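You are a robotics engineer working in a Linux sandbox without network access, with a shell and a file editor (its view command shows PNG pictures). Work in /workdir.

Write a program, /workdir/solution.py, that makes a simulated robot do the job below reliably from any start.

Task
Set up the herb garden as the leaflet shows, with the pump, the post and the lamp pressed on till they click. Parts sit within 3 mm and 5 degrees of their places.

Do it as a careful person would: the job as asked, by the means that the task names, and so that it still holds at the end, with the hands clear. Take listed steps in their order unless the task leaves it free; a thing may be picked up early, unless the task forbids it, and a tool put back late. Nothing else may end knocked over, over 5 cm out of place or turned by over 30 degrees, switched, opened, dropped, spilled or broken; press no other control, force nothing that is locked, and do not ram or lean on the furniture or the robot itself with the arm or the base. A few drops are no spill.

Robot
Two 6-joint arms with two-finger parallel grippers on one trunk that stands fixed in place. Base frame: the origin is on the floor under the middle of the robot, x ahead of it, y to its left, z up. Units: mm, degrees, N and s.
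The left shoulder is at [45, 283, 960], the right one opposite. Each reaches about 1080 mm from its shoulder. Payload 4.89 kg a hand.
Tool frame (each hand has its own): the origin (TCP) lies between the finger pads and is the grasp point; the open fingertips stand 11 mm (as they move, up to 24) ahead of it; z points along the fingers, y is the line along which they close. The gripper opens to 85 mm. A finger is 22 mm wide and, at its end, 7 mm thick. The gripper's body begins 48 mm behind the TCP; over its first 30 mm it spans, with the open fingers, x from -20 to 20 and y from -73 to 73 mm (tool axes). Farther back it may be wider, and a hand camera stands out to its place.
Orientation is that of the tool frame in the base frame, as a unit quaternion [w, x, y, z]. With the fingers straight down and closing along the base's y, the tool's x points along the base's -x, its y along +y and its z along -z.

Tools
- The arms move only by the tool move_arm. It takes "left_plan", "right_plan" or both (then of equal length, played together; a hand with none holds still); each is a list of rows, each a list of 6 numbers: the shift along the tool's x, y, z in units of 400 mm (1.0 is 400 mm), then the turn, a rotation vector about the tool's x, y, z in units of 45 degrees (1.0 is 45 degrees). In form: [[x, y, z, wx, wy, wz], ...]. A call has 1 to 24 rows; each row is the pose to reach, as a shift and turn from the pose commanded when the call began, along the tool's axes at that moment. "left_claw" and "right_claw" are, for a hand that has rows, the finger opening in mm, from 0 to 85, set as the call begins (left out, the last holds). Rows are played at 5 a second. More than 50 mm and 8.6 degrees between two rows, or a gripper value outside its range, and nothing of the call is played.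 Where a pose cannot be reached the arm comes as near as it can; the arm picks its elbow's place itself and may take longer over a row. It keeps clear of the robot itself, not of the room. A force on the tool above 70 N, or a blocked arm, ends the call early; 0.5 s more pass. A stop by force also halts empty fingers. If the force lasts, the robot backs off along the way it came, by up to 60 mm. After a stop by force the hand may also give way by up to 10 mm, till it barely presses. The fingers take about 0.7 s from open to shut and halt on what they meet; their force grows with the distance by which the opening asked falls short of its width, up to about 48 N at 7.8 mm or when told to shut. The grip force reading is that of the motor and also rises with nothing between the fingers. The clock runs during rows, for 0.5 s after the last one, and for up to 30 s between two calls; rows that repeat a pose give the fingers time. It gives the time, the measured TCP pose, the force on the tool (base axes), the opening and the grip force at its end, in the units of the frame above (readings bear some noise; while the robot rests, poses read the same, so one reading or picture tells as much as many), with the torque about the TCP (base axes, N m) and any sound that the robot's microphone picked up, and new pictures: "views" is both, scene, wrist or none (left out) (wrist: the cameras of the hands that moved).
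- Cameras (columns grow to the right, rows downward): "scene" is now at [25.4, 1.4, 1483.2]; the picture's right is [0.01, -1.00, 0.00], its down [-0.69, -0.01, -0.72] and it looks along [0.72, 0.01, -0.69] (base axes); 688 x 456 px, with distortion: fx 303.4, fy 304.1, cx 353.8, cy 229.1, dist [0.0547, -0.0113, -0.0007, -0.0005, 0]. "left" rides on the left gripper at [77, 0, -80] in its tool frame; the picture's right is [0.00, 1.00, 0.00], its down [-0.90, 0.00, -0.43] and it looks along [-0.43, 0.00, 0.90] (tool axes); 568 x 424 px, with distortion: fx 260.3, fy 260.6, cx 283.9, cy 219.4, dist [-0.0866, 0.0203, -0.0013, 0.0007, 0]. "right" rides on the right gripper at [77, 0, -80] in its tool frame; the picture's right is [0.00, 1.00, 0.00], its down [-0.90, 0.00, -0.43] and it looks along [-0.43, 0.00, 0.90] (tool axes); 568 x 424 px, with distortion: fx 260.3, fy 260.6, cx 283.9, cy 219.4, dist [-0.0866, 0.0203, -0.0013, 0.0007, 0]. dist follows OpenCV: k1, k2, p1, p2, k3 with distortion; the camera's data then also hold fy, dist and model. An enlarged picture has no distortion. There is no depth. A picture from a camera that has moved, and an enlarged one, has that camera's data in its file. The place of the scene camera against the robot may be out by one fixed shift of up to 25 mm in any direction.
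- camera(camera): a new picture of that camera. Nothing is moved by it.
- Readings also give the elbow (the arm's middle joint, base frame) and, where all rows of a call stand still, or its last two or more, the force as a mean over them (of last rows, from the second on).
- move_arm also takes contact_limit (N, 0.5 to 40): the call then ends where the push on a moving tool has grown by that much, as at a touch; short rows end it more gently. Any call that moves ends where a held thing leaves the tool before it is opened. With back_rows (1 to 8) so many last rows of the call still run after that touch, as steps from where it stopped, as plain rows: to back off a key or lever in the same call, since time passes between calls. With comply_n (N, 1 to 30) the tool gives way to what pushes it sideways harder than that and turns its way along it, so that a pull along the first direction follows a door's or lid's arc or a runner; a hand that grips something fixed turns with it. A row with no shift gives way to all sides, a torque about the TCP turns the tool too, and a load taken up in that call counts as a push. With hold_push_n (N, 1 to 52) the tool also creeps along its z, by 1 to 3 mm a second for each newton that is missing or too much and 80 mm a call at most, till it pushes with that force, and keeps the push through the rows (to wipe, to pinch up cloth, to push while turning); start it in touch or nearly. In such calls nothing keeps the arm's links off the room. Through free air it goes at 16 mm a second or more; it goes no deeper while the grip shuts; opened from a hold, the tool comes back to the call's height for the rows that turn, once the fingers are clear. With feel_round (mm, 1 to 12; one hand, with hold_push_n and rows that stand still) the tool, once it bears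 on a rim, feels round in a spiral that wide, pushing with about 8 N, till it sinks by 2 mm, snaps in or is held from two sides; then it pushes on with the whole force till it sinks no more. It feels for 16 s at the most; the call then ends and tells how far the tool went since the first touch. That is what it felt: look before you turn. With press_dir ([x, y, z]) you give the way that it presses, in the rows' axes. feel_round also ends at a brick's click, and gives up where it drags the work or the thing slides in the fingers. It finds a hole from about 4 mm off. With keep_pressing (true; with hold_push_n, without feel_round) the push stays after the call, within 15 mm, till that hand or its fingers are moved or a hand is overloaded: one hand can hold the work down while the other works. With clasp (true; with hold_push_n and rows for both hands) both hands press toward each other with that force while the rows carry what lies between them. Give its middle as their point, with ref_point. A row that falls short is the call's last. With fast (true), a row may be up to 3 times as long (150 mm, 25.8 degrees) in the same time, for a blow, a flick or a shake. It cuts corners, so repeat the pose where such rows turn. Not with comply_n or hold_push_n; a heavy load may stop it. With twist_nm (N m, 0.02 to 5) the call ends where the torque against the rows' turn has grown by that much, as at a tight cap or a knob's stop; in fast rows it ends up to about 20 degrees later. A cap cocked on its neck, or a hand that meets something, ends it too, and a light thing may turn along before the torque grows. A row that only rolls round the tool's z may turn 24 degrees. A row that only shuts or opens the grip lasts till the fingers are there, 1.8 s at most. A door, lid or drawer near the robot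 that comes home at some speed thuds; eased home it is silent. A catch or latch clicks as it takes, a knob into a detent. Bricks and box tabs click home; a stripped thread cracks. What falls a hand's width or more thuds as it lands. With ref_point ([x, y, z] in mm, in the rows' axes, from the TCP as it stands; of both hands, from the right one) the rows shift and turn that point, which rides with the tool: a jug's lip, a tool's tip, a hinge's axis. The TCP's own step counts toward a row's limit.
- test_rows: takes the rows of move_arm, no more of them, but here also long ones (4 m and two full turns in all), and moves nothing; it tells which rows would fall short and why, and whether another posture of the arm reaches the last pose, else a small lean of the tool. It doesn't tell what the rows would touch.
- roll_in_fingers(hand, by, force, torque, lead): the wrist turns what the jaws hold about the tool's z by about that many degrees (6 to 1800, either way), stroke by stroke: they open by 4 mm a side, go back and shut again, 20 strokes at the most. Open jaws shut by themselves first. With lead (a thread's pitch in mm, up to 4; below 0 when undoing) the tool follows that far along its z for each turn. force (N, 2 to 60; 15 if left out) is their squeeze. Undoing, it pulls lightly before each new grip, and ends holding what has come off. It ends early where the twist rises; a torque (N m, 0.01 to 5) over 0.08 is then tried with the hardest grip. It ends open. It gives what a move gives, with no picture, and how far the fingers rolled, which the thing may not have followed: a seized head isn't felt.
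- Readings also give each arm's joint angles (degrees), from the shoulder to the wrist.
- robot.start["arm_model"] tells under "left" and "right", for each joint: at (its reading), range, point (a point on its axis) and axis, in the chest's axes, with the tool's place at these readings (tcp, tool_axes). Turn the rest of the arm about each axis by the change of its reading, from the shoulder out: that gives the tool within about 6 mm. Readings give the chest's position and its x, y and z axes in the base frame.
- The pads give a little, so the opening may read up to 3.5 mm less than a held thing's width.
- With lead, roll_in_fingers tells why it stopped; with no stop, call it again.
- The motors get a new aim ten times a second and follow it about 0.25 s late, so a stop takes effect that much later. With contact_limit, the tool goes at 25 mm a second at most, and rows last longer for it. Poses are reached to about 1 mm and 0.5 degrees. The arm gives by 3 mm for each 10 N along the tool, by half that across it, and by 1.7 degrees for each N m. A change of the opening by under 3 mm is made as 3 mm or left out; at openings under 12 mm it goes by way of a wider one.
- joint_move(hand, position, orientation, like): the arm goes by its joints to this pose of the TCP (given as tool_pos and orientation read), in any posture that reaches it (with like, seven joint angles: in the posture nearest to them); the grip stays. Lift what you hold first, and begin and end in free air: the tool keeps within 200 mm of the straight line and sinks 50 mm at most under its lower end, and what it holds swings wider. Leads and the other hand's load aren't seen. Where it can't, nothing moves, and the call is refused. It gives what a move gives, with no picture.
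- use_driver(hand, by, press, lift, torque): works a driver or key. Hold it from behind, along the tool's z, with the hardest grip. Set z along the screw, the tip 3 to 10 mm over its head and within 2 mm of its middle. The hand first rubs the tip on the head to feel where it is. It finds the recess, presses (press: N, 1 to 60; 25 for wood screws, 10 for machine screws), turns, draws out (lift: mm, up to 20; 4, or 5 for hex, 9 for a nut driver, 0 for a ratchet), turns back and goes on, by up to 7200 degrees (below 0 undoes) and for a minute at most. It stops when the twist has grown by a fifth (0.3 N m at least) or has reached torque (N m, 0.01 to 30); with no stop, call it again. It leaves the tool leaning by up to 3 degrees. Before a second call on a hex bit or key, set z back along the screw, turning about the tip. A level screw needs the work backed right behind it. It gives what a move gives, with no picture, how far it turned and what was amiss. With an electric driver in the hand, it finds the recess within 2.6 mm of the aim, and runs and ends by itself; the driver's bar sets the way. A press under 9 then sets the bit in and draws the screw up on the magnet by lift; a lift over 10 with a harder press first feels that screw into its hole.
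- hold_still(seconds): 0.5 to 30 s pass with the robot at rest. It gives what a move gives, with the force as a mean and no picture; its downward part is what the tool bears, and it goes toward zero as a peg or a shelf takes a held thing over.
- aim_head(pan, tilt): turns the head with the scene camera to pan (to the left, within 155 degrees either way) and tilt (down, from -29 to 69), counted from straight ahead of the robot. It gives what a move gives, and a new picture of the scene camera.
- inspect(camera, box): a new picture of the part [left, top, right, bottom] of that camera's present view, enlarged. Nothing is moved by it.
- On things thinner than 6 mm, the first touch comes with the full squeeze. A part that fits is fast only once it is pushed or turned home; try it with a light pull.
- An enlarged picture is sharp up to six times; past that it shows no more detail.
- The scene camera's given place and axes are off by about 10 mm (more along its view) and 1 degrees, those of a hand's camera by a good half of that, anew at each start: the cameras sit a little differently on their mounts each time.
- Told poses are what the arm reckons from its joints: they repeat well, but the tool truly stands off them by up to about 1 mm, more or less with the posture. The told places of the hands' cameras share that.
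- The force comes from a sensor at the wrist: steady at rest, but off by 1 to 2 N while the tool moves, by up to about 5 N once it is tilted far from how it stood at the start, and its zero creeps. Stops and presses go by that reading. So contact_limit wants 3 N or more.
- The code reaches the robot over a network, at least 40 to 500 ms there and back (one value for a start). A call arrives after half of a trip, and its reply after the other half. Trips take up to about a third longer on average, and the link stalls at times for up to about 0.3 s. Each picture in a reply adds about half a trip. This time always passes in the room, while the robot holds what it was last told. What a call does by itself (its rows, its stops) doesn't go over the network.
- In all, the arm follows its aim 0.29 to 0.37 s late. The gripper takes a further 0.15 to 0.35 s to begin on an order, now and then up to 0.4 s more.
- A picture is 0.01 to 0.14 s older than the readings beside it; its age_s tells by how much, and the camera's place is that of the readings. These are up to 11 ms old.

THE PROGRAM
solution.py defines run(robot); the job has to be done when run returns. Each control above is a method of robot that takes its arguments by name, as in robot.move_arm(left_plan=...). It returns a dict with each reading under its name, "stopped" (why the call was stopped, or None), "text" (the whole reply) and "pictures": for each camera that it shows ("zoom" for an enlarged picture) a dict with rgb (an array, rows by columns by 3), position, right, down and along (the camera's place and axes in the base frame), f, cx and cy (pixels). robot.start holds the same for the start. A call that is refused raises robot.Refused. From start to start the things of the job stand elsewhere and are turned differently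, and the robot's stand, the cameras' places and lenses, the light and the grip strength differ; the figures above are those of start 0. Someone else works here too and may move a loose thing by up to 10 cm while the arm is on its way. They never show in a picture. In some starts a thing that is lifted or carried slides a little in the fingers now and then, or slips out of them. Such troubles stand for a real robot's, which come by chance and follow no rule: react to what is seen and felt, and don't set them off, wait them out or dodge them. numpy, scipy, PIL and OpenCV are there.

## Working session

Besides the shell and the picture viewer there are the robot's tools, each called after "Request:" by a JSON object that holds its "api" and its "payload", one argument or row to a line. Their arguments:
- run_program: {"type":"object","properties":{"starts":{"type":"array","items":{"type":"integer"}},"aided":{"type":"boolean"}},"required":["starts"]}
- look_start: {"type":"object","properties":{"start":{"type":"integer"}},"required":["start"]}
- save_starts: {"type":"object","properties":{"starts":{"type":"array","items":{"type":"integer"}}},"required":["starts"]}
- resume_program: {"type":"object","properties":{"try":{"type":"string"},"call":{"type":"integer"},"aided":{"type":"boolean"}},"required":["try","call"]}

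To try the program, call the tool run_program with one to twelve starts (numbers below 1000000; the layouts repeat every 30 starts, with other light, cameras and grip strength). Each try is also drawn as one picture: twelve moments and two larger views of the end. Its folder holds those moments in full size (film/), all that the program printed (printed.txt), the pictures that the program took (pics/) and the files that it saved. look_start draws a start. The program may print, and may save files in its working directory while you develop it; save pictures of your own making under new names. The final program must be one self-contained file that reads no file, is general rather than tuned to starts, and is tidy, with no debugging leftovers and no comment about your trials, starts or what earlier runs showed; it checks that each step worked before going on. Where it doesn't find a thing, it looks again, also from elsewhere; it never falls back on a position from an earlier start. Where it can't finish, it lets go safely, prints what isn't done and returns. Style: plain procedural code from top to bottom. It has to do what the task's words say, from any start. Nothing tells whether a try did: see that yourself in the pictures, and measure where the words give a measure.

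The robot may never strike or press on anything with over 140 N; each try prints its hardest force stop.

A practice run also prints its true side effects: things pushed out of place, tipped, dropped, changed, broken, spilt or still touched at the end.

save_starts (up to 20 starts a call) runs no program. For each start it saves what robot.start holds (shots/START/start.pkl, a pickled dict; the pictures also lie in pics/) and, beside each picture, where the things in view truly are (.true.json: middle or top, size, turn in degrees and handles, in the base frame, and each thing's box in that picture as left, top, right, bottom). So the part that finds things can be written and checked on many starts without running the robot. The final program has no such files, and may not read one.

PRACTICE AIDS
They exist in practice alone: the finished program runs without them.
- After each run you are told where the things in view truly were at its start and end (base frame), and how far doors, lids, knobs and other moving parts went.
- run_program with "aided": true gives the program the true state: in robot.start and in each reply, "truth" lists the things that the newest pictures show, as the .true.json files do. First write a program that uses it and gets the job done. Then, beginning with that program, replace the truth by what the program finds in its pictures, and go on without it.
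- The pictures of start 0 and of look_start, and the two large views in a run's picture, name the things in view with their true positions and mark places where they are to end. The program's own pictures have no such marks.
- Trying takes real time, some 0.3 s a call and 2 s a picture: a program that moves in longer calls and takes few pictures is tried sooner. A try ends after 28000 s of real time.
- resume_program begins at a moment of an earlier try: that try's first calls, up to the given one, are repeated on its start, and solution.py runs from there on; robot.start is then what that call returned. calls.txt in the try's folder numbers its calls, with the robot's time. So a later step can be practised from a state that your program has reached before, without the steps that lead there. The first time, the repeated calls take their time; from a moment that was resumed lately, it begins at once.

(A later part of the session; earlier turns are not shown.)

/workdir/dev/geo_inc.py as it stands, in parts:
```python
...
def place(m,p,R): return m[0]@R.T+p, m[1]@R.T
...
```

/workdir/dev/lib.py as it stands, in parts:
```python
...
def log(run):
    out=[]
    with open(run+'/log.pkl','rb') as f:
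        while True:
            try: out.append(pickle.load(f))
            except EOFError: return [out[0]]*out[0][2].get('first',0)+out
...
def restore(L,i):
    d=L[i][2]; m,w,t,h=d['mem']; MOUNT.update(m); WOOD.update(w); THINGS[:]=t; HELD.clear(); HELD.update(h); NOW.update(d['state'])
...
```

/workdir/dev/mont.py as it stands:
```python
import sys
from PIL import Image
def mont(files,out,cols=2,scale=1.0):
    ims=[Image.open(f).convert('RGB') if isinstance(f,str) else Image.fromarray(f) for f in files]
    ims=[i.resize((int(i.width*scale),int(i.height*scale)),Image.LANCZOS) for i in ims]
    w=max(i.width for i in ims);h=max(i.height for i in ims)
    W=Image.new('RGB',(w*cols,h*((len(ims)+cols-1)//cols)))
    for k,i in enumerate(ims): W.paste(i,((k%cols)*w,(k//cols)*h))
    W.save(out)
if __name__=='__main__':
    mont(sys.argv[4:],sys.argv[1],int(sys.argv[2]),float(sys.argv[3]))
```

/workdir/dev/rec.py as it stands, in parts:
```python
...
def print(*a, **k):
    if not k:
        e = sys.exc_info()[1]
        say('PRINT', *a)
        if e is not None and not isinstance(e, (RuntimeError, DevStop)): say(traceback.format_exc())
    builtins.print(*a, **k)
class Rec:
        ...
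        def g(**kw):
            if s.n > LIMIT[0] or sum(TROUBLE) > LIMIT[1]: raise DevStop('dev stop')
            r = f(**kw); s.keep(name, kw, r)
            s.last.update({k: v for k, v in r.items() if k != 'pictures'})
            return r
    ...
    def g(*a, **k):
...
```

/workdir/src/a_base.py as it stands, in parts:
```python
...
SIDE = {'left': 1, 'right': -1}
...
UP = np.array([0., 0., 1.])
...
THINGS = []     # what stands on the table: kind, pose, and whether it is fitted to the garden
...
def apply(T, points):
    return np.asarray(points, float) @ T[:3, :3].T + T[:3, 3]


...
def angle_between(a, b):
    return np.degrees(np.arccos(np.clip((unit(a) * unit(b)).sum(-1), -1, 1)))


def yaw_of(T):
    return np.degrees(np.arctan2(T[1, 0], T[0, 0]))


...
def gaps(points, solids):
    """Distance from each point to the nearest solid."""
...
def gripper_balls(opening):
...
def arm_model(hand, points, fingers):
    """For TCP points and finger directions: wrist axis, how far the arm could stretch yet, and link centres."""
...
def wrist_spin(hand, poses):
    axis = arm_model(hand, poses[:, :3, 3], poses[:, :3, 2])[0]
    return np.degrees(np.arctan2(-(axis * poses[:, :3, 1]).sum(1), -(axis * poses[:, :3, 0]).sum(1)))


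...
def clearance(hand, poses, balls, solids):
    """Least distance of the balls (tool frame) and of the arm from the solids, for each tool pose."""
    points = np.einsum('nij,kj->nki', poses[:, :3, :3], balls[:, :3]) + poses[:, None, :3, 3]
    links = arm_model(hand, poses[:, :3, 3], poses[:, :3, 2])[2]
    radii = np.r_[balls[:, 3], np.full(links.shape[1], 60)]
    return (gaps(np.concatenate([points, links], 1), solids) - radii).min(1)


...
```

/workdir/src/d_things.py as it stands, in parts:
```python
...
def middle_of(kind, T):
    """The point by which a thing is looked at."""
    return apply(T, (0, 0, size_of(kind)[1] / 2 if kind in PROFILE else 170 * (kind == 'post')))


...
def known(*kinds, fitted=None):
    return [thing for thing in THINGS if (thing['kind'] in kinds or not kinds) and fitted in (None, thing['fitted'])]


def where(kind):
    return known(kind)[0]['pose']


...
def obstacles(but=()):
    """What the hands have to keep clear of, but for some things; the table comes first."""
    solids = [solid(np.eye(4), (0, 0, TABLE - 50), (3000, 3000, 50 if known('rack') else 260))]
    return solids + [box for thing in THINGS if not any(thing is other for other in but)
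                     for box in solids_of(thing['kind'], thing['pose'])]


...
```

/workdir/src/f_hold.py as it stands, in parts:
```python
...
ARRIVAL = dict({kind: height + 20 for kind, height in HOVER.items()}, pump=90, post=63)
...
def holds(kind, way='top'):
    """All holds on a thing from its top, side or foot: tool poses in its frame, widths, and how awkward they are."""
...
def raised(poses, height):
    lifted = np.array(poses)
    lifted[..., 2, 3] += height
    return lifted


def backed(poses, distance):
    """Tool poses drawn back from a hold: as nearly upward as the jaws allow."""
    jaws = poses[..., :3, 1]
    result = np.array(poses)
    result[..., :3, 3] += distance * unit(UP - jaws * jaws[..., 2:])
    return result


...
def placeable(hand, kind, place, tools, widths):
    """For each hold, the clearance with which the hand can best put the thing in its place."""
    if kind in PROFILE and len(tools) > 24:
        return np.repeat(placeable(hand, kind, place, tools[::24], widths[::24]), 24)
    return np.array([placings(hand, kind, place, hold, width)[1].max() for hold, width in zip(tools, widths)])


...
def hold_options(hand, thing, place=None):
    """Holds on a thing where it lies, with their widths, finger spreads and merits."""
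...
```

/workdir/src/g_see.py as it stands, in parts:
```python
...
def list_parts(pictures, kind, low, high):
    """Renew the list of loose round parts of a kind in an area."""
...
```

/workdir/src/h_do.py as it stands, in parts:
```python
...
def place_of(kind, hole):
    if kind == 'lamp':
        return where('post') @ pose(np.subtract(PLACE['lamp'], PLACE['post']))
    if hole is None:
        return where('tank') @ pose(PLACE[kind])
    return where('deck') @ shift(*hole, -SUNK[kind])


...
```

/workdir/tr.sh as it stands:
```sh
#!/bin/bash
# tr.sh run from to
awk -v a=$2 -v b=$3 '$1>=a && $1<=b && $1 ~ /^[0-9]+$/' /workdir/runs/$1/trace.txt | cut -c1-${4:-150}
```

```bash
cd /workdir; cat src/d_things.py; cat dev/lib.py
```

```text
# ---------------------------------------------------------------- the things
# Tank, deck and lamp share their axes when assembled: x along the tank, y toward the socket.
# Their origins lie in the middle of the rim, of the plate's top and of the lamp bar's top.
# A round part and the post have their origin in the middle of the foot.

LEVEL = {'tank': 824.2, 'deck': 754.5, 'rack': 748.2, 'card': 735.}
SOCKET = np.array([0., 80., 0.])
HOLDER = shift(0, 90, -13)      # the post in the rack
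OVERTURNED = shift(0, 0, -12) @ turn('y', 180)      # the lamp upside down, with its bar where it was
HOLES = [(-85, 24), (0, 24), (85, 24), (-42.5, -26), (42.5, -26)]
FILL_HOLE = (103, -30)
PLACE = {'pump': (-100.3, -27.4, -81.8), 'deck': (0, 0, 4.5), 'post': (0, 80, -34.2), 'lamp': (0, 0, 180.3)}    # in the tank
SUNK = {'green': 48, 'yellow': 48, 'plug': 44, 'dome': 0, 'cap': 12}                                  # below the deck's top
BASKET = [(9.7, 0), (13.5, 48), (17, 48), (17, 57.5)]
PROFILE = {'green': BASKET, 'yellow': BASKET,
           'plug': [(6.3, 0), (7.75, 1.8), (10.3, 44), (10.3, 64)],
           'dome': [(20, 0), (19.6, 23), (18.6, 27.5), (16.7, 31), (13, 33.5), (8, 35)],
           'cap': [(7.4, 0), (9.4, 3), (9.8, 12), (15, 12), (15, 14), (12.5, 14.5), (12.5, 27.5)],
           'pump': [(17, 0), (17, 39.5), (14, 41), (14, 66), (12, 68)]}
MARKS = {'green': [(12, 58)], 'yellow': [(12, 58)], 'plug': [], 'dome': [(18.6, 0)], 'cap': [], 'pump': [(17, 27), (12, 68)]}
BLOCKS = {'lamp': [((0, 0, -6), (119.5, 24.5, 5.5)), ((0, 58, -8), (15.6, 33.5, 6.5)), ((0, 80, -24.2), (16, 12, 9.7))],
          'post': [((0, 0, 190), (10, 6, 10)), ((0, 0, 107.5), (10, 6, 72.5)), ((0, 0, 18.25), (10, 6, 16.75))]}
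SOCKET_TOP = np.vstack([frame(SOCKET, 10.2, 6.2, 0, 2), line((-18, 93, 0), (18, 93, 0), 3)]
                       + [line((x, 68, 0), (x, 93, 0), 3) for x in (-18, 18)])
FLAT = {'tank': np.vstack([frame((0, 0, 0), 135, 65, 15), frame((0, 0, 0), 132, 62, 12), SOCKET_TOP]),
        'socket': SOCKET_TOP, 'seat': ring(PLACE['pump'], 20, 56),
        'deck': np.vstack([frame((0, 0, 0), 135, 65, 15, 8), ring(FILL_HOLE + (0,), 10.2)] + [ring(h + (0,), 13.75) for h in HOLES]),
        'rack': np.vstack([frame((0, 0, 0), 140, 125, 0, 8), ring((-108, 90, 0), 10.3, 12)]
                          + [ring((x, y, 0), r, 8) for x in range(-108, 109, 54) for y, r in ((-95, 12), (-40, 9))]),
        'card': frame((0, 0, 0), 145, 145, 0, 8)}
# Boxes (centre, half sides, corner radius) that the hands keep clear of.
BULK = {'tank': [((0, y, -47), (135, 1.5, 47)) for y in (-63.5, 63.5)] + [((x, 0, -47), (1.5, 65, 47)) for x in (-133.5, 133.5)]
        + [((0, 79, -47), (18, 14, 47)), ((0, 0, -90), (135, 65, 4))],
        'deck': [((0, 0, -6), (120, 50, 6), 15), ((0, -26, 8.7), (6, 19, 8.7))],
        'rack': [((0, 0, -9), (140, 125, 9)), ((0, 90, 11), (17, 13, 11)), ((100, 90, 5), (0, 0, 5), 6)],
        'card': [((0, 0, -2), (145, 145, 2))],
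        'leaflet': [((148, 0, -30), (152, 214, 34))],
        'corner': [((0, -1020, 0), (3000, 1000, 3000))], **BLOCKS}
# Tops on which a small part may come to rest: half sides and height.
TOPS = {'rack': (140, 125, 0), 'card': (145, 145, 0), 'tank': (132, 62, -88), 'deck': (135, 65, 0)}


def size_of(kind):
    """Largest radius and height of a round part."""
    return np.max(PROFILE[kind], 0)


def middle_of(kind, T):
    """The point by which a thing is looked at."""
    return apply(T, (0, 0, size_of(kind)[1] / 2 if kind in PROFILE else 170 * (kind == 'post')))


def sight_lines(rows, eye):
    return rows[:, None, :3] + unit(eye - rows[:, :3])[:, None] * np.r_[1, 2:70:2.][:, None]


def round_outline(kind, eye):
    """The edges of a round part that show from an eye in its own frame."""
    radii, heights = np.transpose(PROFILE[kind])
    corners = np.vstack([(0, 0), PROFILE[kind], (0, heights[-1])])
    normals = unit(np.diff(corners, axis=0))[:, ::-1] * [1, -1]
    across = ring(0, 1, 28)[:, :3] @ eye
    facing = normals[:, :1] * (across - corners[:-1, :1]) + normals[:, 1:] * (eye[2] - corners[:-1, 1:]) > 0
    rows = [ring((0, 0, z), r, 28) for r, z in MARKS[kind]]
    for k, (r, z) in enumerate(PROFILE[kind]):
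        sharp = normals[k, 0] * normals[k + 1, 1] - normals[k, 1] * normals[k + 1, 0] > .9
        rows.append(ring((0, 0, z), r, 28)[(facing[k] != facing[k + 1]) | (sharp & facing[k])])
        cosine = (r - normals[k + 1, 1] * (eye[2] - z) / max(normals[k + 1, 0], 1e-6)) / (norm(eye[:2]) + 1e-6)
        if abs(cosine) < 1 and k + 1 < len(radii) and heights[k + 1] > z + 2:
            for angle in np.arctan2(eye[1], eye[0]) + np.arccos(cosine) * np.array([1, -1]):
                ends = [(a * np.cos(angle), a * np.sin(angle), b) for a, b in corners[k + 1:k + 3]]
                rows.append(line(*ends, 3))
    rows = np.vstack(rows)
    rays = sight_lines(rows, eye)
    return rows[(norm(rays[..., :2], axis=2) > np.interp(rays[..., 2], heights, radii, 0, 0) - .3).all(1)]


def block_outline(kind, eye):
    """The edges of a thing made of boxes that show from an eye in its own frame."""
    rows = []
    for centre, half in BLOCKS[kind]:
        for axis in range(3):
            for signs in grid((-1, 1), (-1, 1)):
                rows.append(line(*(centre + np.insert(signs, axis, end) * half for end in (-1, 1)), min(half[axis] / 4, 4)))
    rows = np.vstack(rows)
    solids = [solid(np.eye(4), *block) for block in BLOCKS[kind]]
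    return rows[gaps(sight_lines(rows, eye), solids).min(1) > -.1]


def flat_outline(kind, eye):
    """The edges of a top; for the tank also the pump's seat, for the deck also the plate's lower edges."""
    rows = FLAT[kind]
    if kind in ('tank', 'seat'):
        seat = FLAT['seat']
        at_rim = seat[:, :3] + (eye - seat[:, :3]) * (seat[:, 2:3] / (seat[:, 2:3] - eye[2]))
        seat = seat[(np.abs(at_rim[:, :2]) < (130, 60)).all(1)]
        return seat if kind == 'seat' else np.vstack([rows, seat])
    if kind == 'deck':
        border = frame((0, 0, -4), 135, 65, 15, 8)
        outward = border[:, :2] - np.clip(border[:, :2], (-120, -50), (120, 50))
        return np.vstack([rows, border[(unit(outward) * (eye - border[:, :3])[:, :2]).sum(1) > .2 * eye[2]]])
    return rows


def outline_of(kind):
    shape = flat_outline if kind in FLAT else round_outline if kind in PROFILE else block_outline
    return lambda eye: shape(kind, eye)


def moved(outline, T):
    """An outline as it appears in a frame in which the thing has the pose T."""
    def rows_from(eye):
        rows = outline(apply(inv(T), eye))
        return np.c_[apply(T, rows[:, :3]), rows[:, 3:] @ T[:3, :3].T]
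    return rows_from


def bodies_of(kind, T):
    """Convex bodies, as arrays of points, that cover a thing."""
    if kind in PROFILE:
        return [apply(T, np.vstack([ring((0, 0, z), r, 16)[:, :3] for r, z in PROFILE[kind]]))]
    return [apply(T, box[0] + grid(*[(-1, 1)] * 3) * np.add(box[1], [*box[2:] * 2, 0, 0, 0][:3])) for box in BULK[kind]]


def solids_of(kind, T):
    if kind in PROFILE:
        radius, height = size_of(kind)
        return [solid(T, (0, 0, height / 2), (0, 0, height / 2), radius)]
    return [solid(T, *box) for box in BULK[kind]]


def balls_of(kind, T):
    """Balls (x, y, z, radius) that fill out a thing."""
    if kind in PROFILE:
        radius, height = size_of(kind)
        points = np.vstack([ring((0, 0, z), radius - 4, 8)[:, :3] for z in np.linspace(4, height - 4, 4)])
    else:
        reaches = [np.maximum(np.add(box[1], [*box[2:] * 2, 0, 0, 0][:3]) - 4, 0) for box in BULK[kind]]
        points = np.vstack([box[0] + grid(*[np.linspace(-r, r, int(r / 22 + 1.9)) for r in reach])
                            for box, reach in zip(BULK[kind], reaches)])
    return np.c_[apply(T, points), np.full(len(points), 4)]


def load_balls(hand):
    return balls_of(HELD[hand]['kind'], HELD[hand]['pose']) if hand in HELD else np.empty((0, 4))


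def known(*kinds, fitted=None):
    return [thing for thing in THINGS if (thing['kind'] in kinds or not kinds) and fitted in (None, thing['fitted'])]


def where(kind):
    return known(kind)[0]['pose']


def forget(things):
    THINGS[:] = [thing for thing in THINGS if not any(thing is other for other in things)]


def note(kind, T, fitted=False):
    THINGS.append({'kind': kind, 'pose': T, 'fitted': fitted})
    return THINGS[-1]


def obstacles(but=()):
    """What the hands have to keep clear of, but for some things; the table comes first."""
    solids = [solid(np.eye(4), (0, 0, TABLE - 50), (3000, 3000, 50 if known('rack') else 260))]
    return solids + [box for thing in THINGS if not any(thing is other for other in but)
                     for box in solids_of(thing['kind'], thing['pose'])]


def surroundings(hand):
    """The obstacles and the other hand."""
    return obstacles() + [solid(tool(OTHER[hand]), (20, 0, -125), (50, 30, 135), 45)]
import sys,glob,pickle,os,time; sys.path.insert(0,'/workdir/dev')
from PIL import Image
from mont import mont
for f in sorted(glob.glob('/workdir/src/*.py')): exec(compile(open(f).read(),f,'exec'))
np.set_printoptions(precision=2,suppress=True,linewidth=170)
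NOW['missed']=[]
def log(run):
    out=[]
    with open(run+'/log.pkl','rb') as f:
        while True:
            try: out.append(pickle.load(f))
            except EOFError: return [out[0]]*out[0][2].get('first',0)+out
def pic(run,L,i):
    n,kw,d=L[i]; p=dict(d['pictures']['zoom']); p['rgb']=np.array(Image.open(run+'/'+p['file']))
    NOW.update(d['state']); q=prepared(kw['camera'],p); q['told']=pose(p['position'],np.c_[p['right'],p['down'],p['along']])@inv(DRAWN_MOUNT); q['call']=i; q['state']=d['state']; return q
def pics(run):
    L=log(run); return [pic(run,L,i) for i,(n,kw,d) in enumerate(L) if n=='inspect' and kw['camera']!='scene']
def truths(run):
    seen={}
    for n,kw,d in log(run):
        for t in d.get('truth') or []: seen[(t['name'],tuple(t['centre']))]=t
    return list(seen.values())
def u8(p): return np.clip(p['rgb'],0,255).astype('u1')
def dots(im,p,P,col=(255,0,255),k=1):
    for u,v in (project(p,P)+.5)*k-.5:
        if abs(u)<1e4 and abs(v)<1e4: cv2.circle(im,(int(u*8),int(v*8)),5,col,-1,cv2.LINE_AA,3)
    return im
RUNS={s:'/workdir/runs/%03d_start%d'%(14 if s==0 else 15 if s<=10 else 16 if s<=20 else 17,s) for s in range(30)}
TR=pickle.load(open('/workdir/dev/truth.pkl','rb'))
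def tr(s,name): return [t for t in TR[s] if name in t['name']]
def vec(D): return np.r_[D[:3,3],Rotation.from_matrix(D[:3,:3]).as_rotvec(degrees=True)]
def mv(h): return vec(inv(DRAWN_MOUNT)@MOUNT[h])
def plane(p,T,w,h,res=2,g=20):
    u,v=np.meshgrid(np.arange(-w*res,w*res+1)/res,-np.arange(-h*res,h*res+1)/res)
    im=np.nan_to_num(sample(p['rgb'],project(p,apply(T,np.stack([u,v,0*u],-1))))).astype('u1'); o=im.copy()
    if not g: return im
    for a in range(-(w//g)*g,w+1,g):
        cv2.line(o,(int((a+w)*res),0),(int((a+w)*res),9999),(255,0,255) if a==0 else (0,255,255),1); cv2.putText(im,str(a),(int((a+w)*res)+1,10),0,.33,(255,0,0))
    for a in range(-(h//g)*g,h+1,g):
        cv2.line(o,(0,int((h-a)*res)),(9999,int((h-a)*res)),(255,0,255) if a==0 else (0,255,255),1); cv2.putText(im,str(a),(0,int((h-a)*res)-1),0,.33,(255,0,0))
    return (.7*im+.3*o).astype('u1')
def tri(obs):
    M=0;b=0
    for p,uv in obs:
        C=camera(p); d=unit(C[:3,:3]@np.r_[(np.array(uv)-p['centre'])/p['f'],1]); N=np.eye(3)-np.outer(d,d); M=M+N; b=b+N@C[:3,3]
    return np.linalg.solve(M,b)
def onz(p,uv,z):
    C=camera(p); d=C[:3,:3]@np.r_[(np.array(uv)-p['centre'])/p['f'],1]; return C[:3,3]+d*(z-C[2,3])/d[2]
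def calib(s,P): match_fingers(P[0]); match_fingers(P[9])
def u8(p): return np.clip(np.nan_to_num(p['rgb'],nan=128),0,255).astype('u1')
def survey_data(s):
    P=pics(RUNS[s]); calib(s,P)
    return [p if i in(0,9) else blanked(p,finger_bodies(p['tool'],85)) for i,p in enumerate(P)]

def overlay(p,kind,T,span=110,size=220,extra=()):
    c=project(p,middle_of(kind,T)); k=size/(span*p['f']/norm(camera(p)[:3,3]-T[:3,3]))
    M=np.array([[k,0,size/2-k*c[0]],[0,k,size/2-k*c[1]]]); im=cv2.warpAffine(u8(p),M,(size,size),flags=cv2.INTER_CUBIC)
    for kind,T,col in [(kind,T,(255,0,255))]+list(extra):
        rows=outline_of(kind)(apply(inv(T),camera(p)[:3,3]))
        for u,v in project(p,apply(T,rows[:,:3]))@M[:,:2].T+M[:,2]:
            if abs(u)<1e4 and abs(v)<1e4: cv2.circle(im,(int(u*8),int(v*8)),5,col,-1,cv2.LINE_AA,3)
    return im

def restore(L,i):
    d=L[i][2]; m,w,t,h=d['mem']; MOUNT.update(m); WOOD.update(w); THINGS[:]=t; HELD.clear(); HELD.update(h); NOW.update(d['state'])
def shot(run,L,i):
    restore(L,i); p=pic(run,L,i); h=p['hand']; return blanked(p,finger_bodies(tool(h),opening(h)))
def setup(s):
    W,Pa=pickle.load(open('/workdir/dev/w%d.pkl'%s,'rb')); THINGS[:]=[{'kind':k,'pose':T,'fitted':k=='tank'} for k,T in W.items()]+Pa
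    for h in SIDE: NOW[h+'_tool_pos']=[490,340*SIDE[h],1090]; NOW[h+'_orientation']=[0,0,1,0]; NOW[h+'_opening']=85
def sheet(run,calls,cols=3,scale=.75,out='/workdir/v/a.png'):
    fs=[f for c in calls for f in sorted(glob.glob('%s/p%03d_*.png'%(run,c)))]
    save([cv2.putText(np.array(Image.open(f).convert('RGB')),os.path.basename(f)[1:4],(5,25),0,.8,(255,0,0),2) for f in fs],cols,scale,out)
def save(ims,cols=3,scale=1,out='/workdir/v/a.png'):
    if os.path.exists(out): os.remove(out)
    h=max(i.shape[0] for i in ims); w=max(i.shape[1] for i in ims); M=np.zeros((-(-len(ims)//cols)*h,cols*w,3),'u1')
    for k,i in enumerate(ims): M[k//cols*h:k//cols*h+i.shape[0],k%cols*w:k%cols*w+i.shape[1]]=i
    Image.fromarray(cv2.resize(M,None,fx=scale,fy=scale,interpolation=cv2.INTER_AREA)).save(out)
def drawn(run,L,i,after=True):
    restore(L,i); p=pic(run,L,i); im=u8(p); im=(255*(im/255.)**.7).astype('u1'); h=p['hand']; restore(L,min(i+after,len(L)-1))
    items=[(t['kind'],t['pose'],(255,0,255)) for t in THINGS if t['kind'] not in('corner','leaflet','card','rack')]
    if h in HELD: items.append((HELD[h]['kind'],p['tool']@HELD[h]['pose'],(0,255,0)))
    for kind,T,col in items:
        rows=outline_of(kind)(apply(inv(T),camera(p)[:3,3])); P=apply(T,rows[:,:3]); dots(im,p,P[apply(inv(camera(p)),P)[:,2]>10],col)
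    return cv2.putText(im,str(i),(5,25),0,.8,(255,0,0),2)
```

```bash
cd /workdir; export OMP_NUM_THREADS=1; cat > dev/q1.py <<'E'
exec(open('/workdir/dev/lib.py').read())
run='/workdir/runs/032_start16'; L=log(run); restore(L,174)
for t in THINGS: print(t['kind'],t['fitted'],t['pose'][:3,3],yaw_of(t['pose']))
th=known('post')[0]; place=place_of('post',None)
tools,widths,awk=holds('post')
for h in SIDE:
    print(h,hold_options(h,th,place)[3]); print(' no place',hold_options(h,th)[3]); print(' placeable',placeable(h,'post',place,tools,widths))
    P=raised(place@tools,ARRIVAL['post']); print(' spare',arm_model(h,P[:,:3,3],P[:,:3,2])[1]); print(' spin',wrist_spin(h,P))
print(awk,widths)
E
python3 dev/q1.py; grep -h -E "better_place|choose.*post|=line_up" runs/02*_start76/trace.txt runs/032_start16/trace.txt| grep -E "better|post"
```

```text
corner False [ 630. -535.  730.] 0.0
tank True [853.5  134.56 824.75] -22.37449303220934
rack False [ 820.01 -229.9   748.36] -89.91756671443125
card False [833.54 429.5  737.  ] -171.4883444928552
lamp False [905.61 430.21 767.08] -99.31864129079482
leaflet False [1074.    2.  733.] 0.0
post False [ 910.01 -229.77  735.41] -89.91756671443125
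cap False [977.28 -82.93 729.8 ] -3.61587839907279e-06
green False [ 680.   -102.01  729.9 ] -0.00018802714242002625
green False [ 724.91 -229.76  735.1 ] -0.00010296564638737646
green False [ 659.88 -241.4   729.85] -0.001248961448344227
yellow False [ 678.02 -345.22  729.71] 3.819916317907108e-05
yellow False [ 724.85 -175.6   734.66] 0.00011549285821530447
plug False [ 811.03 -387.44  729.62] 0.0005071200535050363
plug False [ 649.88 -291.42  729.28] 0.00022821167351919295
plug False [ 779.98 -230.08  734.25] -8.912374775741977e-05
plug False [ 779.95 -175.82  734.16] -0.0001827646700810042
plug False [ 779.76 -121.85  734.49] -0.00035469339374163023
dome False [ 918.44 -175.93  747.56] -1.330698489419559e-05
dome False [ 842.   -176.12  747.93] -1.9338202447166575e-05
dome False [ 842.12 -122.06  747.69] -4.231020861085154e-05
dome False [ 842.2  -337.91  747.68] 1.0600907859247473e-06
dome False [ 842.2  -284.05  747.41] -6.710847052864561e-06
deck False [856.29 134.79 829.13] -22.55199799872178
left [-239.68 -130.89 -130.87 -132.09 -133.29 -239.86 -131.07 -131.05 -132.28 -133.5  -239.59 -240.8  -240.79 -132.   -133.19 -239.95 -241.15 -241.15 -132.36 -133.57]
 no place [-129.68 -130.89 -130.87 -132.09 -133.29 -129.86 -131.07 -131.05 -132.28 -133.5  -129.59 -130.8  -130.79 -132.   -133.19 -129.95 -131.15 -131.15 -132.36 -133.57]
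 placeable [-50.   8.   8.   8.   8. -50.   8.   8.   8.   8. -50. -50. -50.   8.   8. -50. -50. -50.   8.   8.]
 spare [  -7.93   48.76  -64.98  104.51  156.26   -7.93  -64.98   48.76 -119.71 -170.44   -7.86    1.05  -17.77   10.25   19.58   -7.86  -17.77    1.05  -27.75  -38.33]
 spin [ -17.04  -17.8   -15.7   -17.86  -17.04  162.96  164.3   162.2   166.09  168.22   72.96   76.18   69.13   79.01   81.58 -107.04 -110.87 -103.82 -115.61 -121.63]
right [-239.78 -240.99 -240.97 -242.2  -243.42 -239.76 -240.97 -240.95 -242.18 -243.4  -239.51 -240.71 -240.71 -241.91 -243.11 -240.03 -241.23 -241.23 -242.43 -243.63]
 no place [-129.78 -130.99    6.53 -132.2  -133.42 -129.76    6.53 -130.95    5.32 -105.06 -129.51    6.79 -130.71    5.59    4.39 -130.03 -131.23 -131.23 -132.43 -133.63]
 placeable [-50. -50. -50. -50. -50. -50. -50. -50. -50. -50. -50. -50. -50. -50. -50. -50. -50. -50. -50. -50.]
 spare [-181.69 -152.4  -212.16 -123.9   -97.63 -181.69 -212.16 -152.4  -242.48 -272.33 -181.63 -132.75 -231.22  -84.96  -40.9  -181.63 -231.22 -132.75 -279.55 -325.42]
 spin [ -52.27  -54.09  -49.37  -54.76  -54.01  127.73  130.63  125.91  134.68  139.95   37.73   39.     35.39   39.06   37.63 -142.27 -144.61 -141.   -147.93 -152.17]
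[ 0. 12. 12. 24. 36.  0. 12. 12. 24. 36.  0. 12. 12. 24. 36.  0. 12. 12. 24. 36.] [12. 12. 12. 12. 12. 12. 12. 12. 12. 12. 20. 20. 20. 20. 20. 20. 20. 20. 20. 20.]
 25   37  =better_place <831.4 33.4 823.2 y7.6 t0.0> 
 25   37  =better_place <831.5 33.5 823.0 y7.7 t0.0> 
336  827  =choose [right post<910.0 -230.2 735.4 y-90.0 t0.0>] 
 25   36  =better_place <830.6 31.9 825.1 y7.4 t0.1> 
175  395  =choose [left post<910.0 -229.8 735.4 y-89.9 t0.0>] 
181  405  =choose [left post<910.9 -228.0 732.2 y-87.9 t0.2>] 
188  422  =choose [left post<910.9 -233.3 741.3 y-90.3 t0.2>] 
195  437  =choose [left post<910.5 -230.8 734.8 y-88.8 t0.3>] 
```

```bash
cd /workdir; ./tr.sh 032_start16 25 41 220; sed -n 26,42p runs/032_start16/calls.txt | cut -c1-200
```

```text
 25   36 =find_large None tank [<889.6 71.8 824.8 y-22.6 t0.0> 0.74]
 25   36 =find_large None rack [<819.4 -229.6 747.9 y-90.0 t0.0> 0.73]
 25   36 =find_large None card [<832.9 429.6 736.4 y-171.5 t0.0> 0.81]
 25   36 =find_large None deck [<759.0 418.5 754.2 y-81.4 t0.2> 0.89]
 25   36 =find_large None lamp [<905.6 430.2 767.1 y-99.3 t8.4> 0.83]
 25   36 =list_parts None [pump<980.3 -380.8 746.3 y59.1 t88.7>]
 25   36 =list_parts None [cap<977.3 -82.9 729.8 y-0.0 t0.0>]
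 25   36 =list_parts None [green<680.0 -102.0 729.9 y-0.0 t0.2> green<724.9 -229.8 735.1 y-0.0 t0.1> green<659.9 -241.4 729.9 y-0.0 t0.3>]
 25   36 =list_parts None [yellow<678.0 -345.2 729.7 y0.0 t0.0> yellow<724.8 -175.6 734.7 y0.0 t0.1>]
 25   36 =list_parts None [plug<811.0 -387.4 729.6 y0.0 t0.4> plug<649.9 -291.4 729.3 y0.0 t0.2> plug<780.0 -230.1 734.2 y-0.0 t0.1> plug<780.0 -175.8 734.2 y-0.0 t0.1>]
 25   36 =list_parts None [dome<918.4 -175.9 747.6 y-0.0 t0.1> dome<842.0 -176.1 747.9 y-0.0 t0.1> dome<842.1 -122.1 747.7 y-0.0 t0.1> dome<842.2 -337.9 747.7 y0.0 t0.1>]
 25   36 shift_tank
 25   36  =better_place <830.6 31.9 825.1 y7.4 t0.1> 
 25   36  measure_garden left
 29   64   =fit_garden True <890.9 72.2 824.6 y-22.5 t0.0> s0.85
 31   69  =fit_garden False <890.9 72.2 824.6 y-22.5 t0.0> s0.24
 33   74  measure_garden left
 37   80   =fit_garden False <890.9 72.2 824.6 y-22.5 t0.0> s0.22
 41   85   =fit_garden True <853.3 134.5 824.9 y-22.3 t0.0> s0.91
 41   85 fit pump None
 41   85  =choose [right pump<980.3 -380.8 746.3 y59.1 t88.7>] 
 41   85  pick right pump<980.3 -380.8 746.3 y59.1 t88.7> <750.0 147.2 743.1 y-22.3 t0.0>
26 59.1 s inspect
27 64.3 s move_arm
28 64.3 s inspect
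29 69.1 s move_arm
30 69.2 s inspect
31 71.8 s move_arm
32 73.7 s move_arm
33 75.4 s move_arm
34 75.5 s inspect
35 80.0 s move_arm
36 80.1 s inspect
37 82.0 s move_arm
38 82.0 s inspect
39 85.0 s move_arm
40 85.0 s inspect
41 89.1 s move_arm
42 94.9 s move_arm
```

```bash
cd /workdir; for r in runs/02[6-9]* runs/03[0-2]*; do [ -f $r/trace.txt ] && awk -v r=$r '/ pick /{p=$0} /=pick False|=fit_garden False/{print r, $1, $3,$4,$5,$6,$7, "|", substr(p,10,60)}' $r/trace.txt | cut -c6-170; done | head -70
```

```text
026_start34 522 =pick False    |  pick left dome<679.3 480.3 737.6 y75.7 t0.2> <847.5 31.0 83
026_start34 563 =pick False    |  pick left dome<859.2 71.9 750.1 y73.9 t90.1> <765.1 29.3 83
026_start34 589 =pick False    |  pick left dome<918.9 299.4 757.4 y103.1 t85.8> <765.1 29.3 
026_start34 651 =pick False    |  pick left dome<919.4 299.8 757.3 y104.9 t85.2> <765.1 29.3 
026_start34 676 =pick False    |  pick left dome<919.4 300.0 758.0 y104.8 t84.9> <765.1 29.3 
026_start36 61 =pick False    |  pick right pump<780.8 -86.8 756.9 y-177.0 t88.5> <712.6 122
026_start36 72 =pick False    |  pick right pump<780.8 -85.2 756.6 y178.3 t88.9> <712.6 122.
026_start36 84 =pick False    |  pick right pump<780.5 -85.0 756.0 y177.4 t89.0> <712.6 122.
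026_start36 95 =pick False    |  pick right pump<780.5 -85.7 754.2 y-171.0 t88.9> <712.6 122
026_start40 113 =fit_garden False [<809.5 50.2 827.3 |  pick left deck<752.0 435.1 754.3 y-92.9 t0.1> <805.7 49.6 8
026_start40 117 =fit_garden False [<807.6 51.2 826.7 |  pick left deck<752.0 435.1 754.3 y-92.9 t0.1> <805.7 49.6 8
026_start40 121 =fit_garden False [<807.9 51.2 826.3 |  pick left deck<752.0 435.1 754.3 y-92.9 t0.1> <805.7 49.6 8
026_start40 132 =fit_garden False [<808.2 51.5 826.9 |  pick left deck<752.0 435.1 754.3 y-92.9 t0.1> <805.7 49.6 8
026_start40 136 =fit_garden False [<808.4 50.9 827.9 |  pick left deck<752.0 435.1 754.3 y-92.9 t0.1> <805.7 49.6 8
026_start40 140 =fit_garden False [<808.4 50.9 827.1 |  pick left deck<752.0 435.1 754.3 y-92.9 t0.1> <805.7 49.6 8
026_start40 153 =fit_garden False [<808.2 51.2 827.3 |  pick left deck<752.0 435.1 754.3 y-92.9 t0.1> <805.7 49.6 8
026_start40 158 =fit_garden False [<808.3 51.2 828.1 |  pick left deck<752.0 435.1 754.3 y-92.9 t0.1> <805.7 49.6 8
026_start40 416 =pick False    |  pick right post<910.4 -231.7 747.3 y-89.8 t0.3> <804.7 130.
027_start64 53 =pick False    |  pick right pump<919.4 -279.6 746.2 y119.0 t92.7> <870.2 37.
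027_start64 169 =pick False    |  pick right yellow<674.2 -443.9 734.2 y-0.0 t0.3> <722.8 29.
027_start66 65 =pick False    |  pick left pump<717.7 122.3 805.7 y180.0 t179.8> <713.0 120.
027_start66 74 =pick False    |  pick left pump<715.2 121.5 738.9 y-0.0 t0.1> <713.0 120.9 7
027_start66 84 =pick False    |  pick left pump<716.6 122.5 797.6 y-180.0 t179.9> <713.0 120
027_start74 100 =pick False    |  pick left pump<919.2 82.7 737.4 y-0.0 t0.3> <914.1 81.1 742
027_start74 109 =pick False    |  pick left pump<917.8 83.0 737.8 y0.0 t0.2> <914.1 81.1 742.
027_start74 118 =pick False    |  pick left pump<920.9 84.3 737.6 y-0.0 t0.3> <914.1 81.1 742
027_start74 127 =pick False    |  pick left pump<918.1 82.7 737.6 y0.0 t0.3> <914.1 81.1 742.
027_start74 136 =pick False    |  pick left pump<918.3 83.1 737.5 y0.0 t0.2> <914.1 81.1 742.
027_start76 89 =pick False    |  pick left pump<819.5 72.3 750.8 y1.3 t85.8> <733.9 -6.9 741
027_start76 100 =pick False    |  pick left pump<881.8 84.9 756.2 y-166.4 t84.5> <733.9 -6.9 
027_start76 118 =pick False    |  pick left pump<883.7 84.0 753.1 y-166.8 t86.0> <733.9 -6.9 
027_start88 36 =pick False    |  pick right pump<963.7 -323.8 748.5 y131.2 t94.2> <789.9 83.
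027_start88 53 =pick False    |  pick right pump<963.3 -321.9 745.5 y134.1 t90.6> <789.9 83.
027_start88 69 =pick False    |  pick right pump<963.4 -322.0 746.6 y120.6 t91.0> <789.9 83.
027_start88 85 =pick False    |  pick right pump<963.5 -321.8 746.3 y133.9 t90.7> <789.9 83.
027_start88 101 =pick False    |  pick right pump<963.1 -322.1 746.0 y134.5 t90.7> <789.9 83.
028_start42 45 =pick False    |  pick right pump<934.4 -313.0 765.2 y120.0 t90.0> <719.4 19.
028_start42 368 =pick False    |  pick right dome<865.0 -140.0 748.2 y-105.0 t0.0> <858.7 36.
028_start63 222 =pick False    |  pick right dome<854.3 -159.4 748.7 y-0.0 t0.1> <807.3 71.8 
028_start63 257 =pick False    |  pick right dome<852.5 -159.6 748.6 y-0.0 t0.1> <638.0 59.0 
028_start63 300 =pick False    |  pick right dome<873.8 -504.9 750.2 y-81.9 t90.3> <676.7 112
028_start66 318 =pick False    |  pick right dome<742.4 -246.6 749.7 y-0.0 t0.0> <795.5 -54.8
028_start74 115 =pick False    |  pick right green<727.0 -278.7 748.5 y0.0 t0.1> <818.7 24.3 
028_start74 123 =pick False    |  pick right green<727.0 -279.4 748.8 y0.0 t0.1> <818.7 24.3 
028_start74 131 =pick False    |  pick right green<726.4 -280.3 748.3 y0.0 t0.0> <818.7 24.3 
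028_start74 152 =pick False    |  pick right green<726.4 -331.8 749.3 y0.0 t0.2> <735.2 21.3 
028_start74 171 =pick False    |  pick right yellow<714.4 -430.5 736.0 y0.0 t0.1> <859.1 78.9
028_start74 220 =pick False    |  pick right plug<781.3 -279.6 748.4 y-0.0 t0.3> <820.3 25.5 
028_start74 275 =pick False    |  pick right plug<971.6 -241.8 729.9 y0.0 t0.2> <772.2 73.8 7
028_start74 319 =pick False    |  pick right dome<846.7 -225.3 748.5 y0.0 t0.0> <819.2 24.5 8
028_start74 329 =pick False    |  pick right dome<841.7 -173.4 783.2 y-180.0 t179.9> <819.2 2
028_start74 352 =pick False    |  pick right dome<842.7 -222.3 748.7 y-0.0 t0.0> <734.4 20.6 
028_start74 363 =pick False    |  pick right dome<858.2 -226.6 769.9 y-1.0 t92.7> <734.4 20.6
028_start74 385 =fit_garden False <818.5 50.0 825.1 |  pick right dome<843.5 -225.9 749.5 y-0.0 t0.0> <734.4 20.6 
028_start74 387 =pick False    |  pick right dome<843.4 -283.5 749.7 y0.0 t0.0> <859.2 78.7 8
028_start74 398 =pick False    |  pick right dome<842.8 -285.0 782.9 y180.0 t180.0> <859.2 78
028_start74 445 =pick False    |  pick right dome<897.5 -546.5 750.3 y-111.1 t90.1> <774.0 72
028_start74 474 =pick False    |  pick right dome<897.6 -531.1 765.6 y180.0 t180.0> <774.0 72
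028_start74 505 =pick False    |  pick right dome<897.0 -546.0 751.0 y90.1 t89.2> <774.0 72.4
028_start76 133 =pick False    |  pick right green<655.7 -240.0 729.8 y0.0 t0.2> <912.8 71.2 
028_start88 45 =pick False    |  pick right pump<888.0 -400.6 765.2 y-150.0 t90.0> <790.0 83
028_start88 261 =pick False    |  pick right dome<841.5 -277.0 748.7 y0.0 t0.1> <824.4 -25.3 
028_start88 271 =pick False    |  pick right dome<842.0 -275.9 748.7 y0.0 t0.0> <824.4 -25.3 
029_start103 312 =fit_garden False <753.0 -21.4 824.8 |  pick right dome<861.9 -287.1 747.6 y0.0 t0.1> <776.1 -65.5 
029_start104 164 =pick False    |  pick right green<723.7 21.0 887.1 y180.0 t179.9> <723.1 21.
029_start104 174 =pick False    |  pick right green<723.1 21.7 887.4 y-180.0 t179.9> <723.1 21
029_start104 184 =pick False    |  pick right green<722.7 21.6 887.2 y-180.0 t179.9> <723.1 21
029_start104 203 =pick False    |  pick right green<723.2 21.3 886.7 y-180.0 t179.9> <723.1 21
029_start104 213 =pick False    |  pick right green<722.7 21.6 887.1 y-180.0 t179.9> <723.1 21
029_start107 32 =fit_garden False <810.6 50.3 824.3 | 
```

```bash
cd /workdir; for r in runs/029* runs/03[0-2]*; do [ -f $r/trace.txt ] && awk -v r=$r '/FORCED/{d=1} / fit [a-z]* /{d=0} / pick /{p=$0} /=pick False|=fit_garden False/{if(!d) print r, $1, $3,$4,$5,$6,$7, "|", substr(p,10,60)}' $r/trace.txt | cut -c6-150; done | tail -n +7| head -40; ./tr.sh 029_start107 25 45 200
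```

```text
029_start107 32 =fit_garden False <810.6 50.3 824.3 | 
029_start107 38 =fit_garden False <810.6 50.3 824.3 | 
029_start110 61 =pick False    |  pick right pump<838.0 -350.6 765.2 y-59.9 t90.0> <867.5 58.
029_start91 316 =pick False    |  pick right cap<860.2 -172.1 734.6 y0.0 t0.1> <920.9 14.8 81
029_start91 328 =pick False    |  pick right cap<860.2 -172.2 734.5 y0.0 t0.1> <920.9 14.8 81
029_start95 108 =pick False    |  pick right green<613.3 -297.5 730.1 y-0.0 t0.1> <739.6 3.6 
029_start97 328 =pick False    |  pick left dome<943.1 374.5 754.9 y87.3 t85.3> <818.8 37.2 8
029_start97 352 =pick False    |  pick left dome<942.8 374.9 755.7 y87.5 t85.5> <818.8 37.2 8
029_start97 377 =pick False    |  pick left dome<943.7 373.9 754.8 y87.1 t85.9> <818.8 37.2 8
029_start97 404 =pick False    |  pick left dome<943.4 374.4 754.4 y87.5 t86.0> <818.8 37.2 8
029_start97 430 =pick False    |  pick left dome<943.4 374.6 754.8 y81.4 t85.4> <818.8 37.2 8
030_start25 117 =pick False    |  pick right cap<950.4 -60.4 729.7 y0.0 t0.0> <655.3 113.5 81
031_start17 222 =pick False    |  pick right dome<604.8 -269.3 729.9 y-0.0 t0.1> <842.4 3.1 8
031_start28 263 =pick False    |  pick right dome<842.1 -331.2 748.4 y0.0 t0.1> <785.1 27.1 8
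032_start1 41 =pick False    |  pick right pump<915.4 -341.3 747.3 y164.0 t90.5> <721.3 -30
032_start16 31 =fit_garden False <890.9 72.2 824.6 | 
032_start16 37 =fit_garden False <890.9 72.2 824.6 | 
 26   41 =find_large True tank [<809.7 50.6 825.5 y163.0 t0.0> 0.75]
 26   41 =find_large True rack [<769.4 -279.9 748.7 y-90.0 t0.0> 0.76]
 26   41 =find_large True card [<795.2 352.6 736.8 y-92.9 t0.0> 0.82]
 26   41 =find_large True deck [<720.1 356.3 754.9 y-92.8 t0.2> 0.92]
 26   41 =find_large True lamp [<933.3 374.2 758.3 y-176.0 t11.9> 0.80]
 26   41 =list_parts None [pump<921.2 -297.6 746.2 y80.7 t87.9>]
 26   41 =list_parts None [cap<948.6 -136.7 729.2 y0.0 t0.1>]
 26   41 =list_parts None [green<626.8 -129.7 730.7 y-0.0 t0.2> green<674.7 -333.9 736.1 y-0.0 t0.1> green<674.4 -279.9 736.1 y-0.0 t0.3>]
 26   41 =list_parts None [yellow<674.8 -225.9 735.7 y0.0 t0.1> yellow<674.5 -388.1 735.8 y-0.0 t0.2>]
 26   41 =list_parts None [plug<609.0 -343.5 730.2 y-0.0 t0.2> plug<609.5 -203.5 730.0 y-0.0 t0.3> plug<729.8 -388.2 735.0 y-0.0 t0.1> plug<729.9 -279.9 735.4 y0.0 t0.1>]
 26   41 =list_parts None [dome<606.0 -268.9 730.1 y0.0 t0.1> dome<792.0 -226.2 749.0 y-0.0 t0.1> dome<792.1 -172.2 748.9 y-0.0 t0.1> dome<726.9 -227.3 749.1 y-0.0 t0.1>]
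 26   41 shift_tank
 26   41  =better_place <770.2 50.5 825.4 y163.0 t0.1> 
 26   41  measure_garden left
 30   64   =fit_garden True <810.6 50.3 824.3 y162.9 t0.1> s0.85
 32   68  =fit_garden False <810.6 50.3 824.3 y162.9 t0.1> s0.10
 34   73  measure_garden left
 38   78   =fit_garden False <810.6 50.3 824.3 y162.9 t0.1> s0.12
 42   83   =fit_garden True <759.1 10.5 824.1 y162.8 t0.0> s0.85
 42   83 fit pump None
 42   83  =choose [right pump<921.2 -297.6 746.2 y80.7 t87.9>] 
 42   83  pick right pump<921.2 -297.6 746.2 y80.7 t87.9> <863.0 7.0 742.3 y162.8 t0.0>
```

```bash
cd /workdir; export OMP_NUM_THREADS=1; cat > dev/q2.py <<'E'
exec(open('/workdir/dev/lib.py').read())
for run,c in (('032_start12',55),('032_start25',54),('030_start0',None),('030_start24',None)):
    run='/workdir/runs/'+run; L=log(run)
    if c is None:
        os.system('grep -E "FORCED DROP pump|list_parts.*pump|GAVE UP pump|room" %s/trace.txt | head -12'%run); continue
    restore(L,c); th=known('pump')[0]; T=th['pose']
    print(run,'middle',middle_of('pump',T),'axis',T[:3,2],'corner',where('corner')[:2,3])
    tools,widths,awk=holds('pump','side'); P=T@tools
    lean=angle_between(P[:,:3,2],-UP); spare=arm_model('right',P[:,:3,3],P[:,:3,2])[1]; sp2=arm_model('right',backed(P,65)[:,:3,3],P[:,:3,2])[1]
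    sol=obstacles([th]); cl=np.array([clearance('right',P[k:k+1],gripper_balls(widths[k]+8),sol)[0] for k in range(len(P))])
    ok=np.where((cl>-3)&(lean<85))[0]
    for k in ok[np.argsort(-spare[ok])][:6]: print('  w',widths[k],'lean %.0f spare %.0f %.0f clear %.1f spin %.0f'%(lean[k],spare[k],sp2[k],cl[k],wrist_spin('right',P[k:k+1])[0]))
E
python3 dev/q2.py
```

```text
 26   37 =list_parts None [pump<860.0 -380.2 748.5 y0.0 t0.3>]
 52  112    FORCED DROP pump <864.1 -67.4 862.5 y-45.5 t0.3>
 73  156    =list_parts None [pump<849.8 -63.5 756.7 y-165.0 t89.5>]
 84  176    =list_parts None [pump<849.3 -63.5 756.2 y-165.4 t87.6>]
 94  193    =list_parts None [pump<849.5 -63.0 757.3 y-165.2 t88.0>]
 98  201 PRINT GAVE UP pump
 25   46 =list_parts None [pump<936.3 -336.2 771.1 y165.2 t116.5>]
 56  165   FORCED DROP pump <828.1 -262.2 977.4 y134.8 t86.2>
161  404 PRINT GAVE UP pump
/workdir/runs/032_start12 middle [1074.63 -313.79  745.32] axis [-0.41 -0.91  0.  ] corner [ 630. -540.]
  w 28.0 lean 19 spare -17 -5 clear -0.1 spin 71
  w 28.0 lean 19 spare -17 -5 clear -0.1 spin -109
  w 34.0 lean 28 spare -18 -4 clear -2.1 spin -109
  w 34.0 lean 28 spare -18 -4 clear -2.1 spin 71
  w 34.0 lean 19 spare -37 -24 clear -0.8 spin -111
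  w 34.0 lean 19 spare -37 -24 clear -0.8 spin 69
/workdir/runs/032_start25 middle [1083.15 -480.75  744.71] axis [0.55 0.84 0.  ] corner [ 580. -535.]
  w 28.0 lean 28 spare -131 -120 clear -0.4 spin 57
  w 28.0 lean 28 spare -131 -120 clear -0.4 spin -123
  w 28.0 lean 39 spare -167 -157 clear -0.3 spin -130
  w 28.0 lean 39 spare -167 -157 clear -0.3 spin 50
  w 34.0 lean 36 spare -190 -194 clear -0.5 spin 56
  w 34.0 lean 36 spare -190 -194 clear -0.5 spin -124
```

```bash
cd /workdir; export OMP_NUM_THREADS=1; cat > dev/q2.py <<'E'
exec(open('/workdir/dev/lib.py').read())
for run,c in (('032_start12',55),('032_start25',54)):
    run='/workdir/runs/'+run; L=log(run)
    restore(L,c); th=known('pump')[0]; T=th['pose']
    print(run,'middle',middle_of('pump',T),'axis',T[:3,2],'corner',where('corner')[:2,3])
    tools,widths,awk=holds('pump','side'); P=T@tools
    lean=angle_between(P[:,:3,2],-UP); spare=arm_model('right',P[:,:3,3],P[:,:3,2])[1]; sp2=arm_model('right',backed(P,65)[:,:3,3],P[:,:3,2])[1]
    sol=obstacles([th]); cl=np.array([clearance('right',P[k:k+1],gripper_balls(widths[k]+8),sol)[0] for k in range(len(P))])
    ok=np.where((widths>60)&(lean<85))[0]
    for k in ok[np.argsort(-spare[ok])][:8]:
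        B=gripper_balls(widths[k]+8); g=gaps(apply(P[k],B[:,:3]),sol)-B[:,3]
        lk=arm_model('right',P[k:k+1,:3,3],P[k:k+1,:3,2])[2][0]
        print('  w',widths[k],'lean %.0f spare %.0f %.0f clear %.1f spin %.0f'%(lean[k],spare[k],sp2[k],cl[k],wrist_spin('right',P[k:k+1])[0]),B[g.argmin()],g.min(),(gaps(lk,sol)-60).round())
E
python3 dev/q2.py
```

```text
/workdir/runs/032_start12 middle [1074.63 -313.79  745.32] axis [-0.41 -0.91  0.  ] corner [ 630. -540.]
  w 68.0 lean 60 spare 11 23 clear -57.9 spin 165 [-48.   0. -92.  28.] -4.142627280807346 [-58. -34. -14. -56. -56. -22. -37.   1.  29. 103. 112.]
  w 68.0 lean 60 spare 11 23 clear -57.9 spin -15 [ 80.   0. -92.  34.] -37.835178419862245 [-58. -34. -14. -56. -56. -22. -37.   1.  29. 103. 112.]
  w 68.0 lean 45 spare 11 17 clear -60.3 spin -20 [ 80.   0. -92.  34.] -16.09145786921044 [-26. -60. -33.   4.  13.  28.  26.  53.  82. 107. 102.]
  w 68.0 lean 45 spare 11 17 clear -60.3 spin 160 [ -8.5  -43.    12.43   2.  ] 4.00555402762302 [-26. -60. -33.   4.  13.  28.  26.  53.  82. 107. 102.]
  w 68.0 lean 30 spare -12 -12 clear -37.6 spin 157 [ -8.5  -43.    12.43   2.  ] 5.054612865074887 [ 15.  -3. -38. -21.  35.  74.  75.  75.  82.  94.  91.]
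  w 68.0 lean 30 spare -12 -12 clear -37.6 spin -23 [ 8.5  43.   12.43  2.  ] 5.054612865074887 [ 15.  -3. -38. -21.  35.  74.  75.  75.  82.  94.  91.]
  w 68.0 lean 75 spare -13 4 clear -75.2 spin 172 [-48.   0. -92.  28.] -33.04331635218182 [-55. -33. -65. -75. -75. -75. -62. -59. -46.  13.  43.]
  w 68.0 lean 75 spare -13 4 clear -75.2 spin -8 [ 80.   0. -92.  34.] -69.94236870781378 [-55. -33. -65. -75. -75. -75. -62. -59. -46.  13.  43.]
/workdir/runs/032_start25 middle [1083.15 -480.75  744.71] axis [0.55 0.84 0.  ] corner [ 580. -535.]
  w 68.0 lean 60 spare 7 19 clear -38.6 spin -15 [ 80.   0. -92.  34.] -38.62052143557355 [ 47.  61.  15. -23.  -4.  -4.   9.  14.  20.  28.  36.]
  w 68.0 lean 60 spare 7 19 clear -23.0 spin 165 [-48.   0. -92.  28.] -4.905701810309665 [ 47.  61.  15. -23.  -4.  -4.   9.  14.  20.  28.  36.]
  w 68.0 lean 45 spare 7 13 clear -14.2 spin 160 [-8.5  43.   12.43  2.  ] 3.447981025584909 [ 91. 100.  81.  34.  52. -14.  -8.  -2.   6.  17.  27.]
  w 68.0 lean 45 spare 7 13 clear -14.2 spin -20 [ 80.   0. -92.  34.] -5.208920970714189 [ 91. 100.  81.  34.  52. -14.  -8.  -2.   6.  17.  27.]
  w 68.0 lean 30 spare -16 -15 clear -38.3 spin -22 [  8.5  -43.    12.43   2.  ] 4.49388342224097 [ 69.  82.  88.  94.  28. -38. -30. -22. -11.   3.  16.]
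  w 68.0 lean 30 spare -16 -15 clear -38.3 spin 158 [-8.5  43.   12.43  2.  ] 4.49388342224097 [ 69.  82.  88.  94.  28. -38. -30. -22. -11.   3.  16.]
  w 68.0 lean 75 spare -17 1 clear -76.3 spin 172 [-48.   0. -92.  28.] -33.804294799995546 [ -4.  -4. -46. -76. -76. -76. -58. -41. -17.  13.  43.]
  w 68.0 lean 75 spare -17 1 clear -76.3 spin -8 [ 80.   0. -92.  34.] -70.71493723592084 [ -4.  -4. -46. -76. -76. -76. -58. -41. -17.  13.  43.]
```

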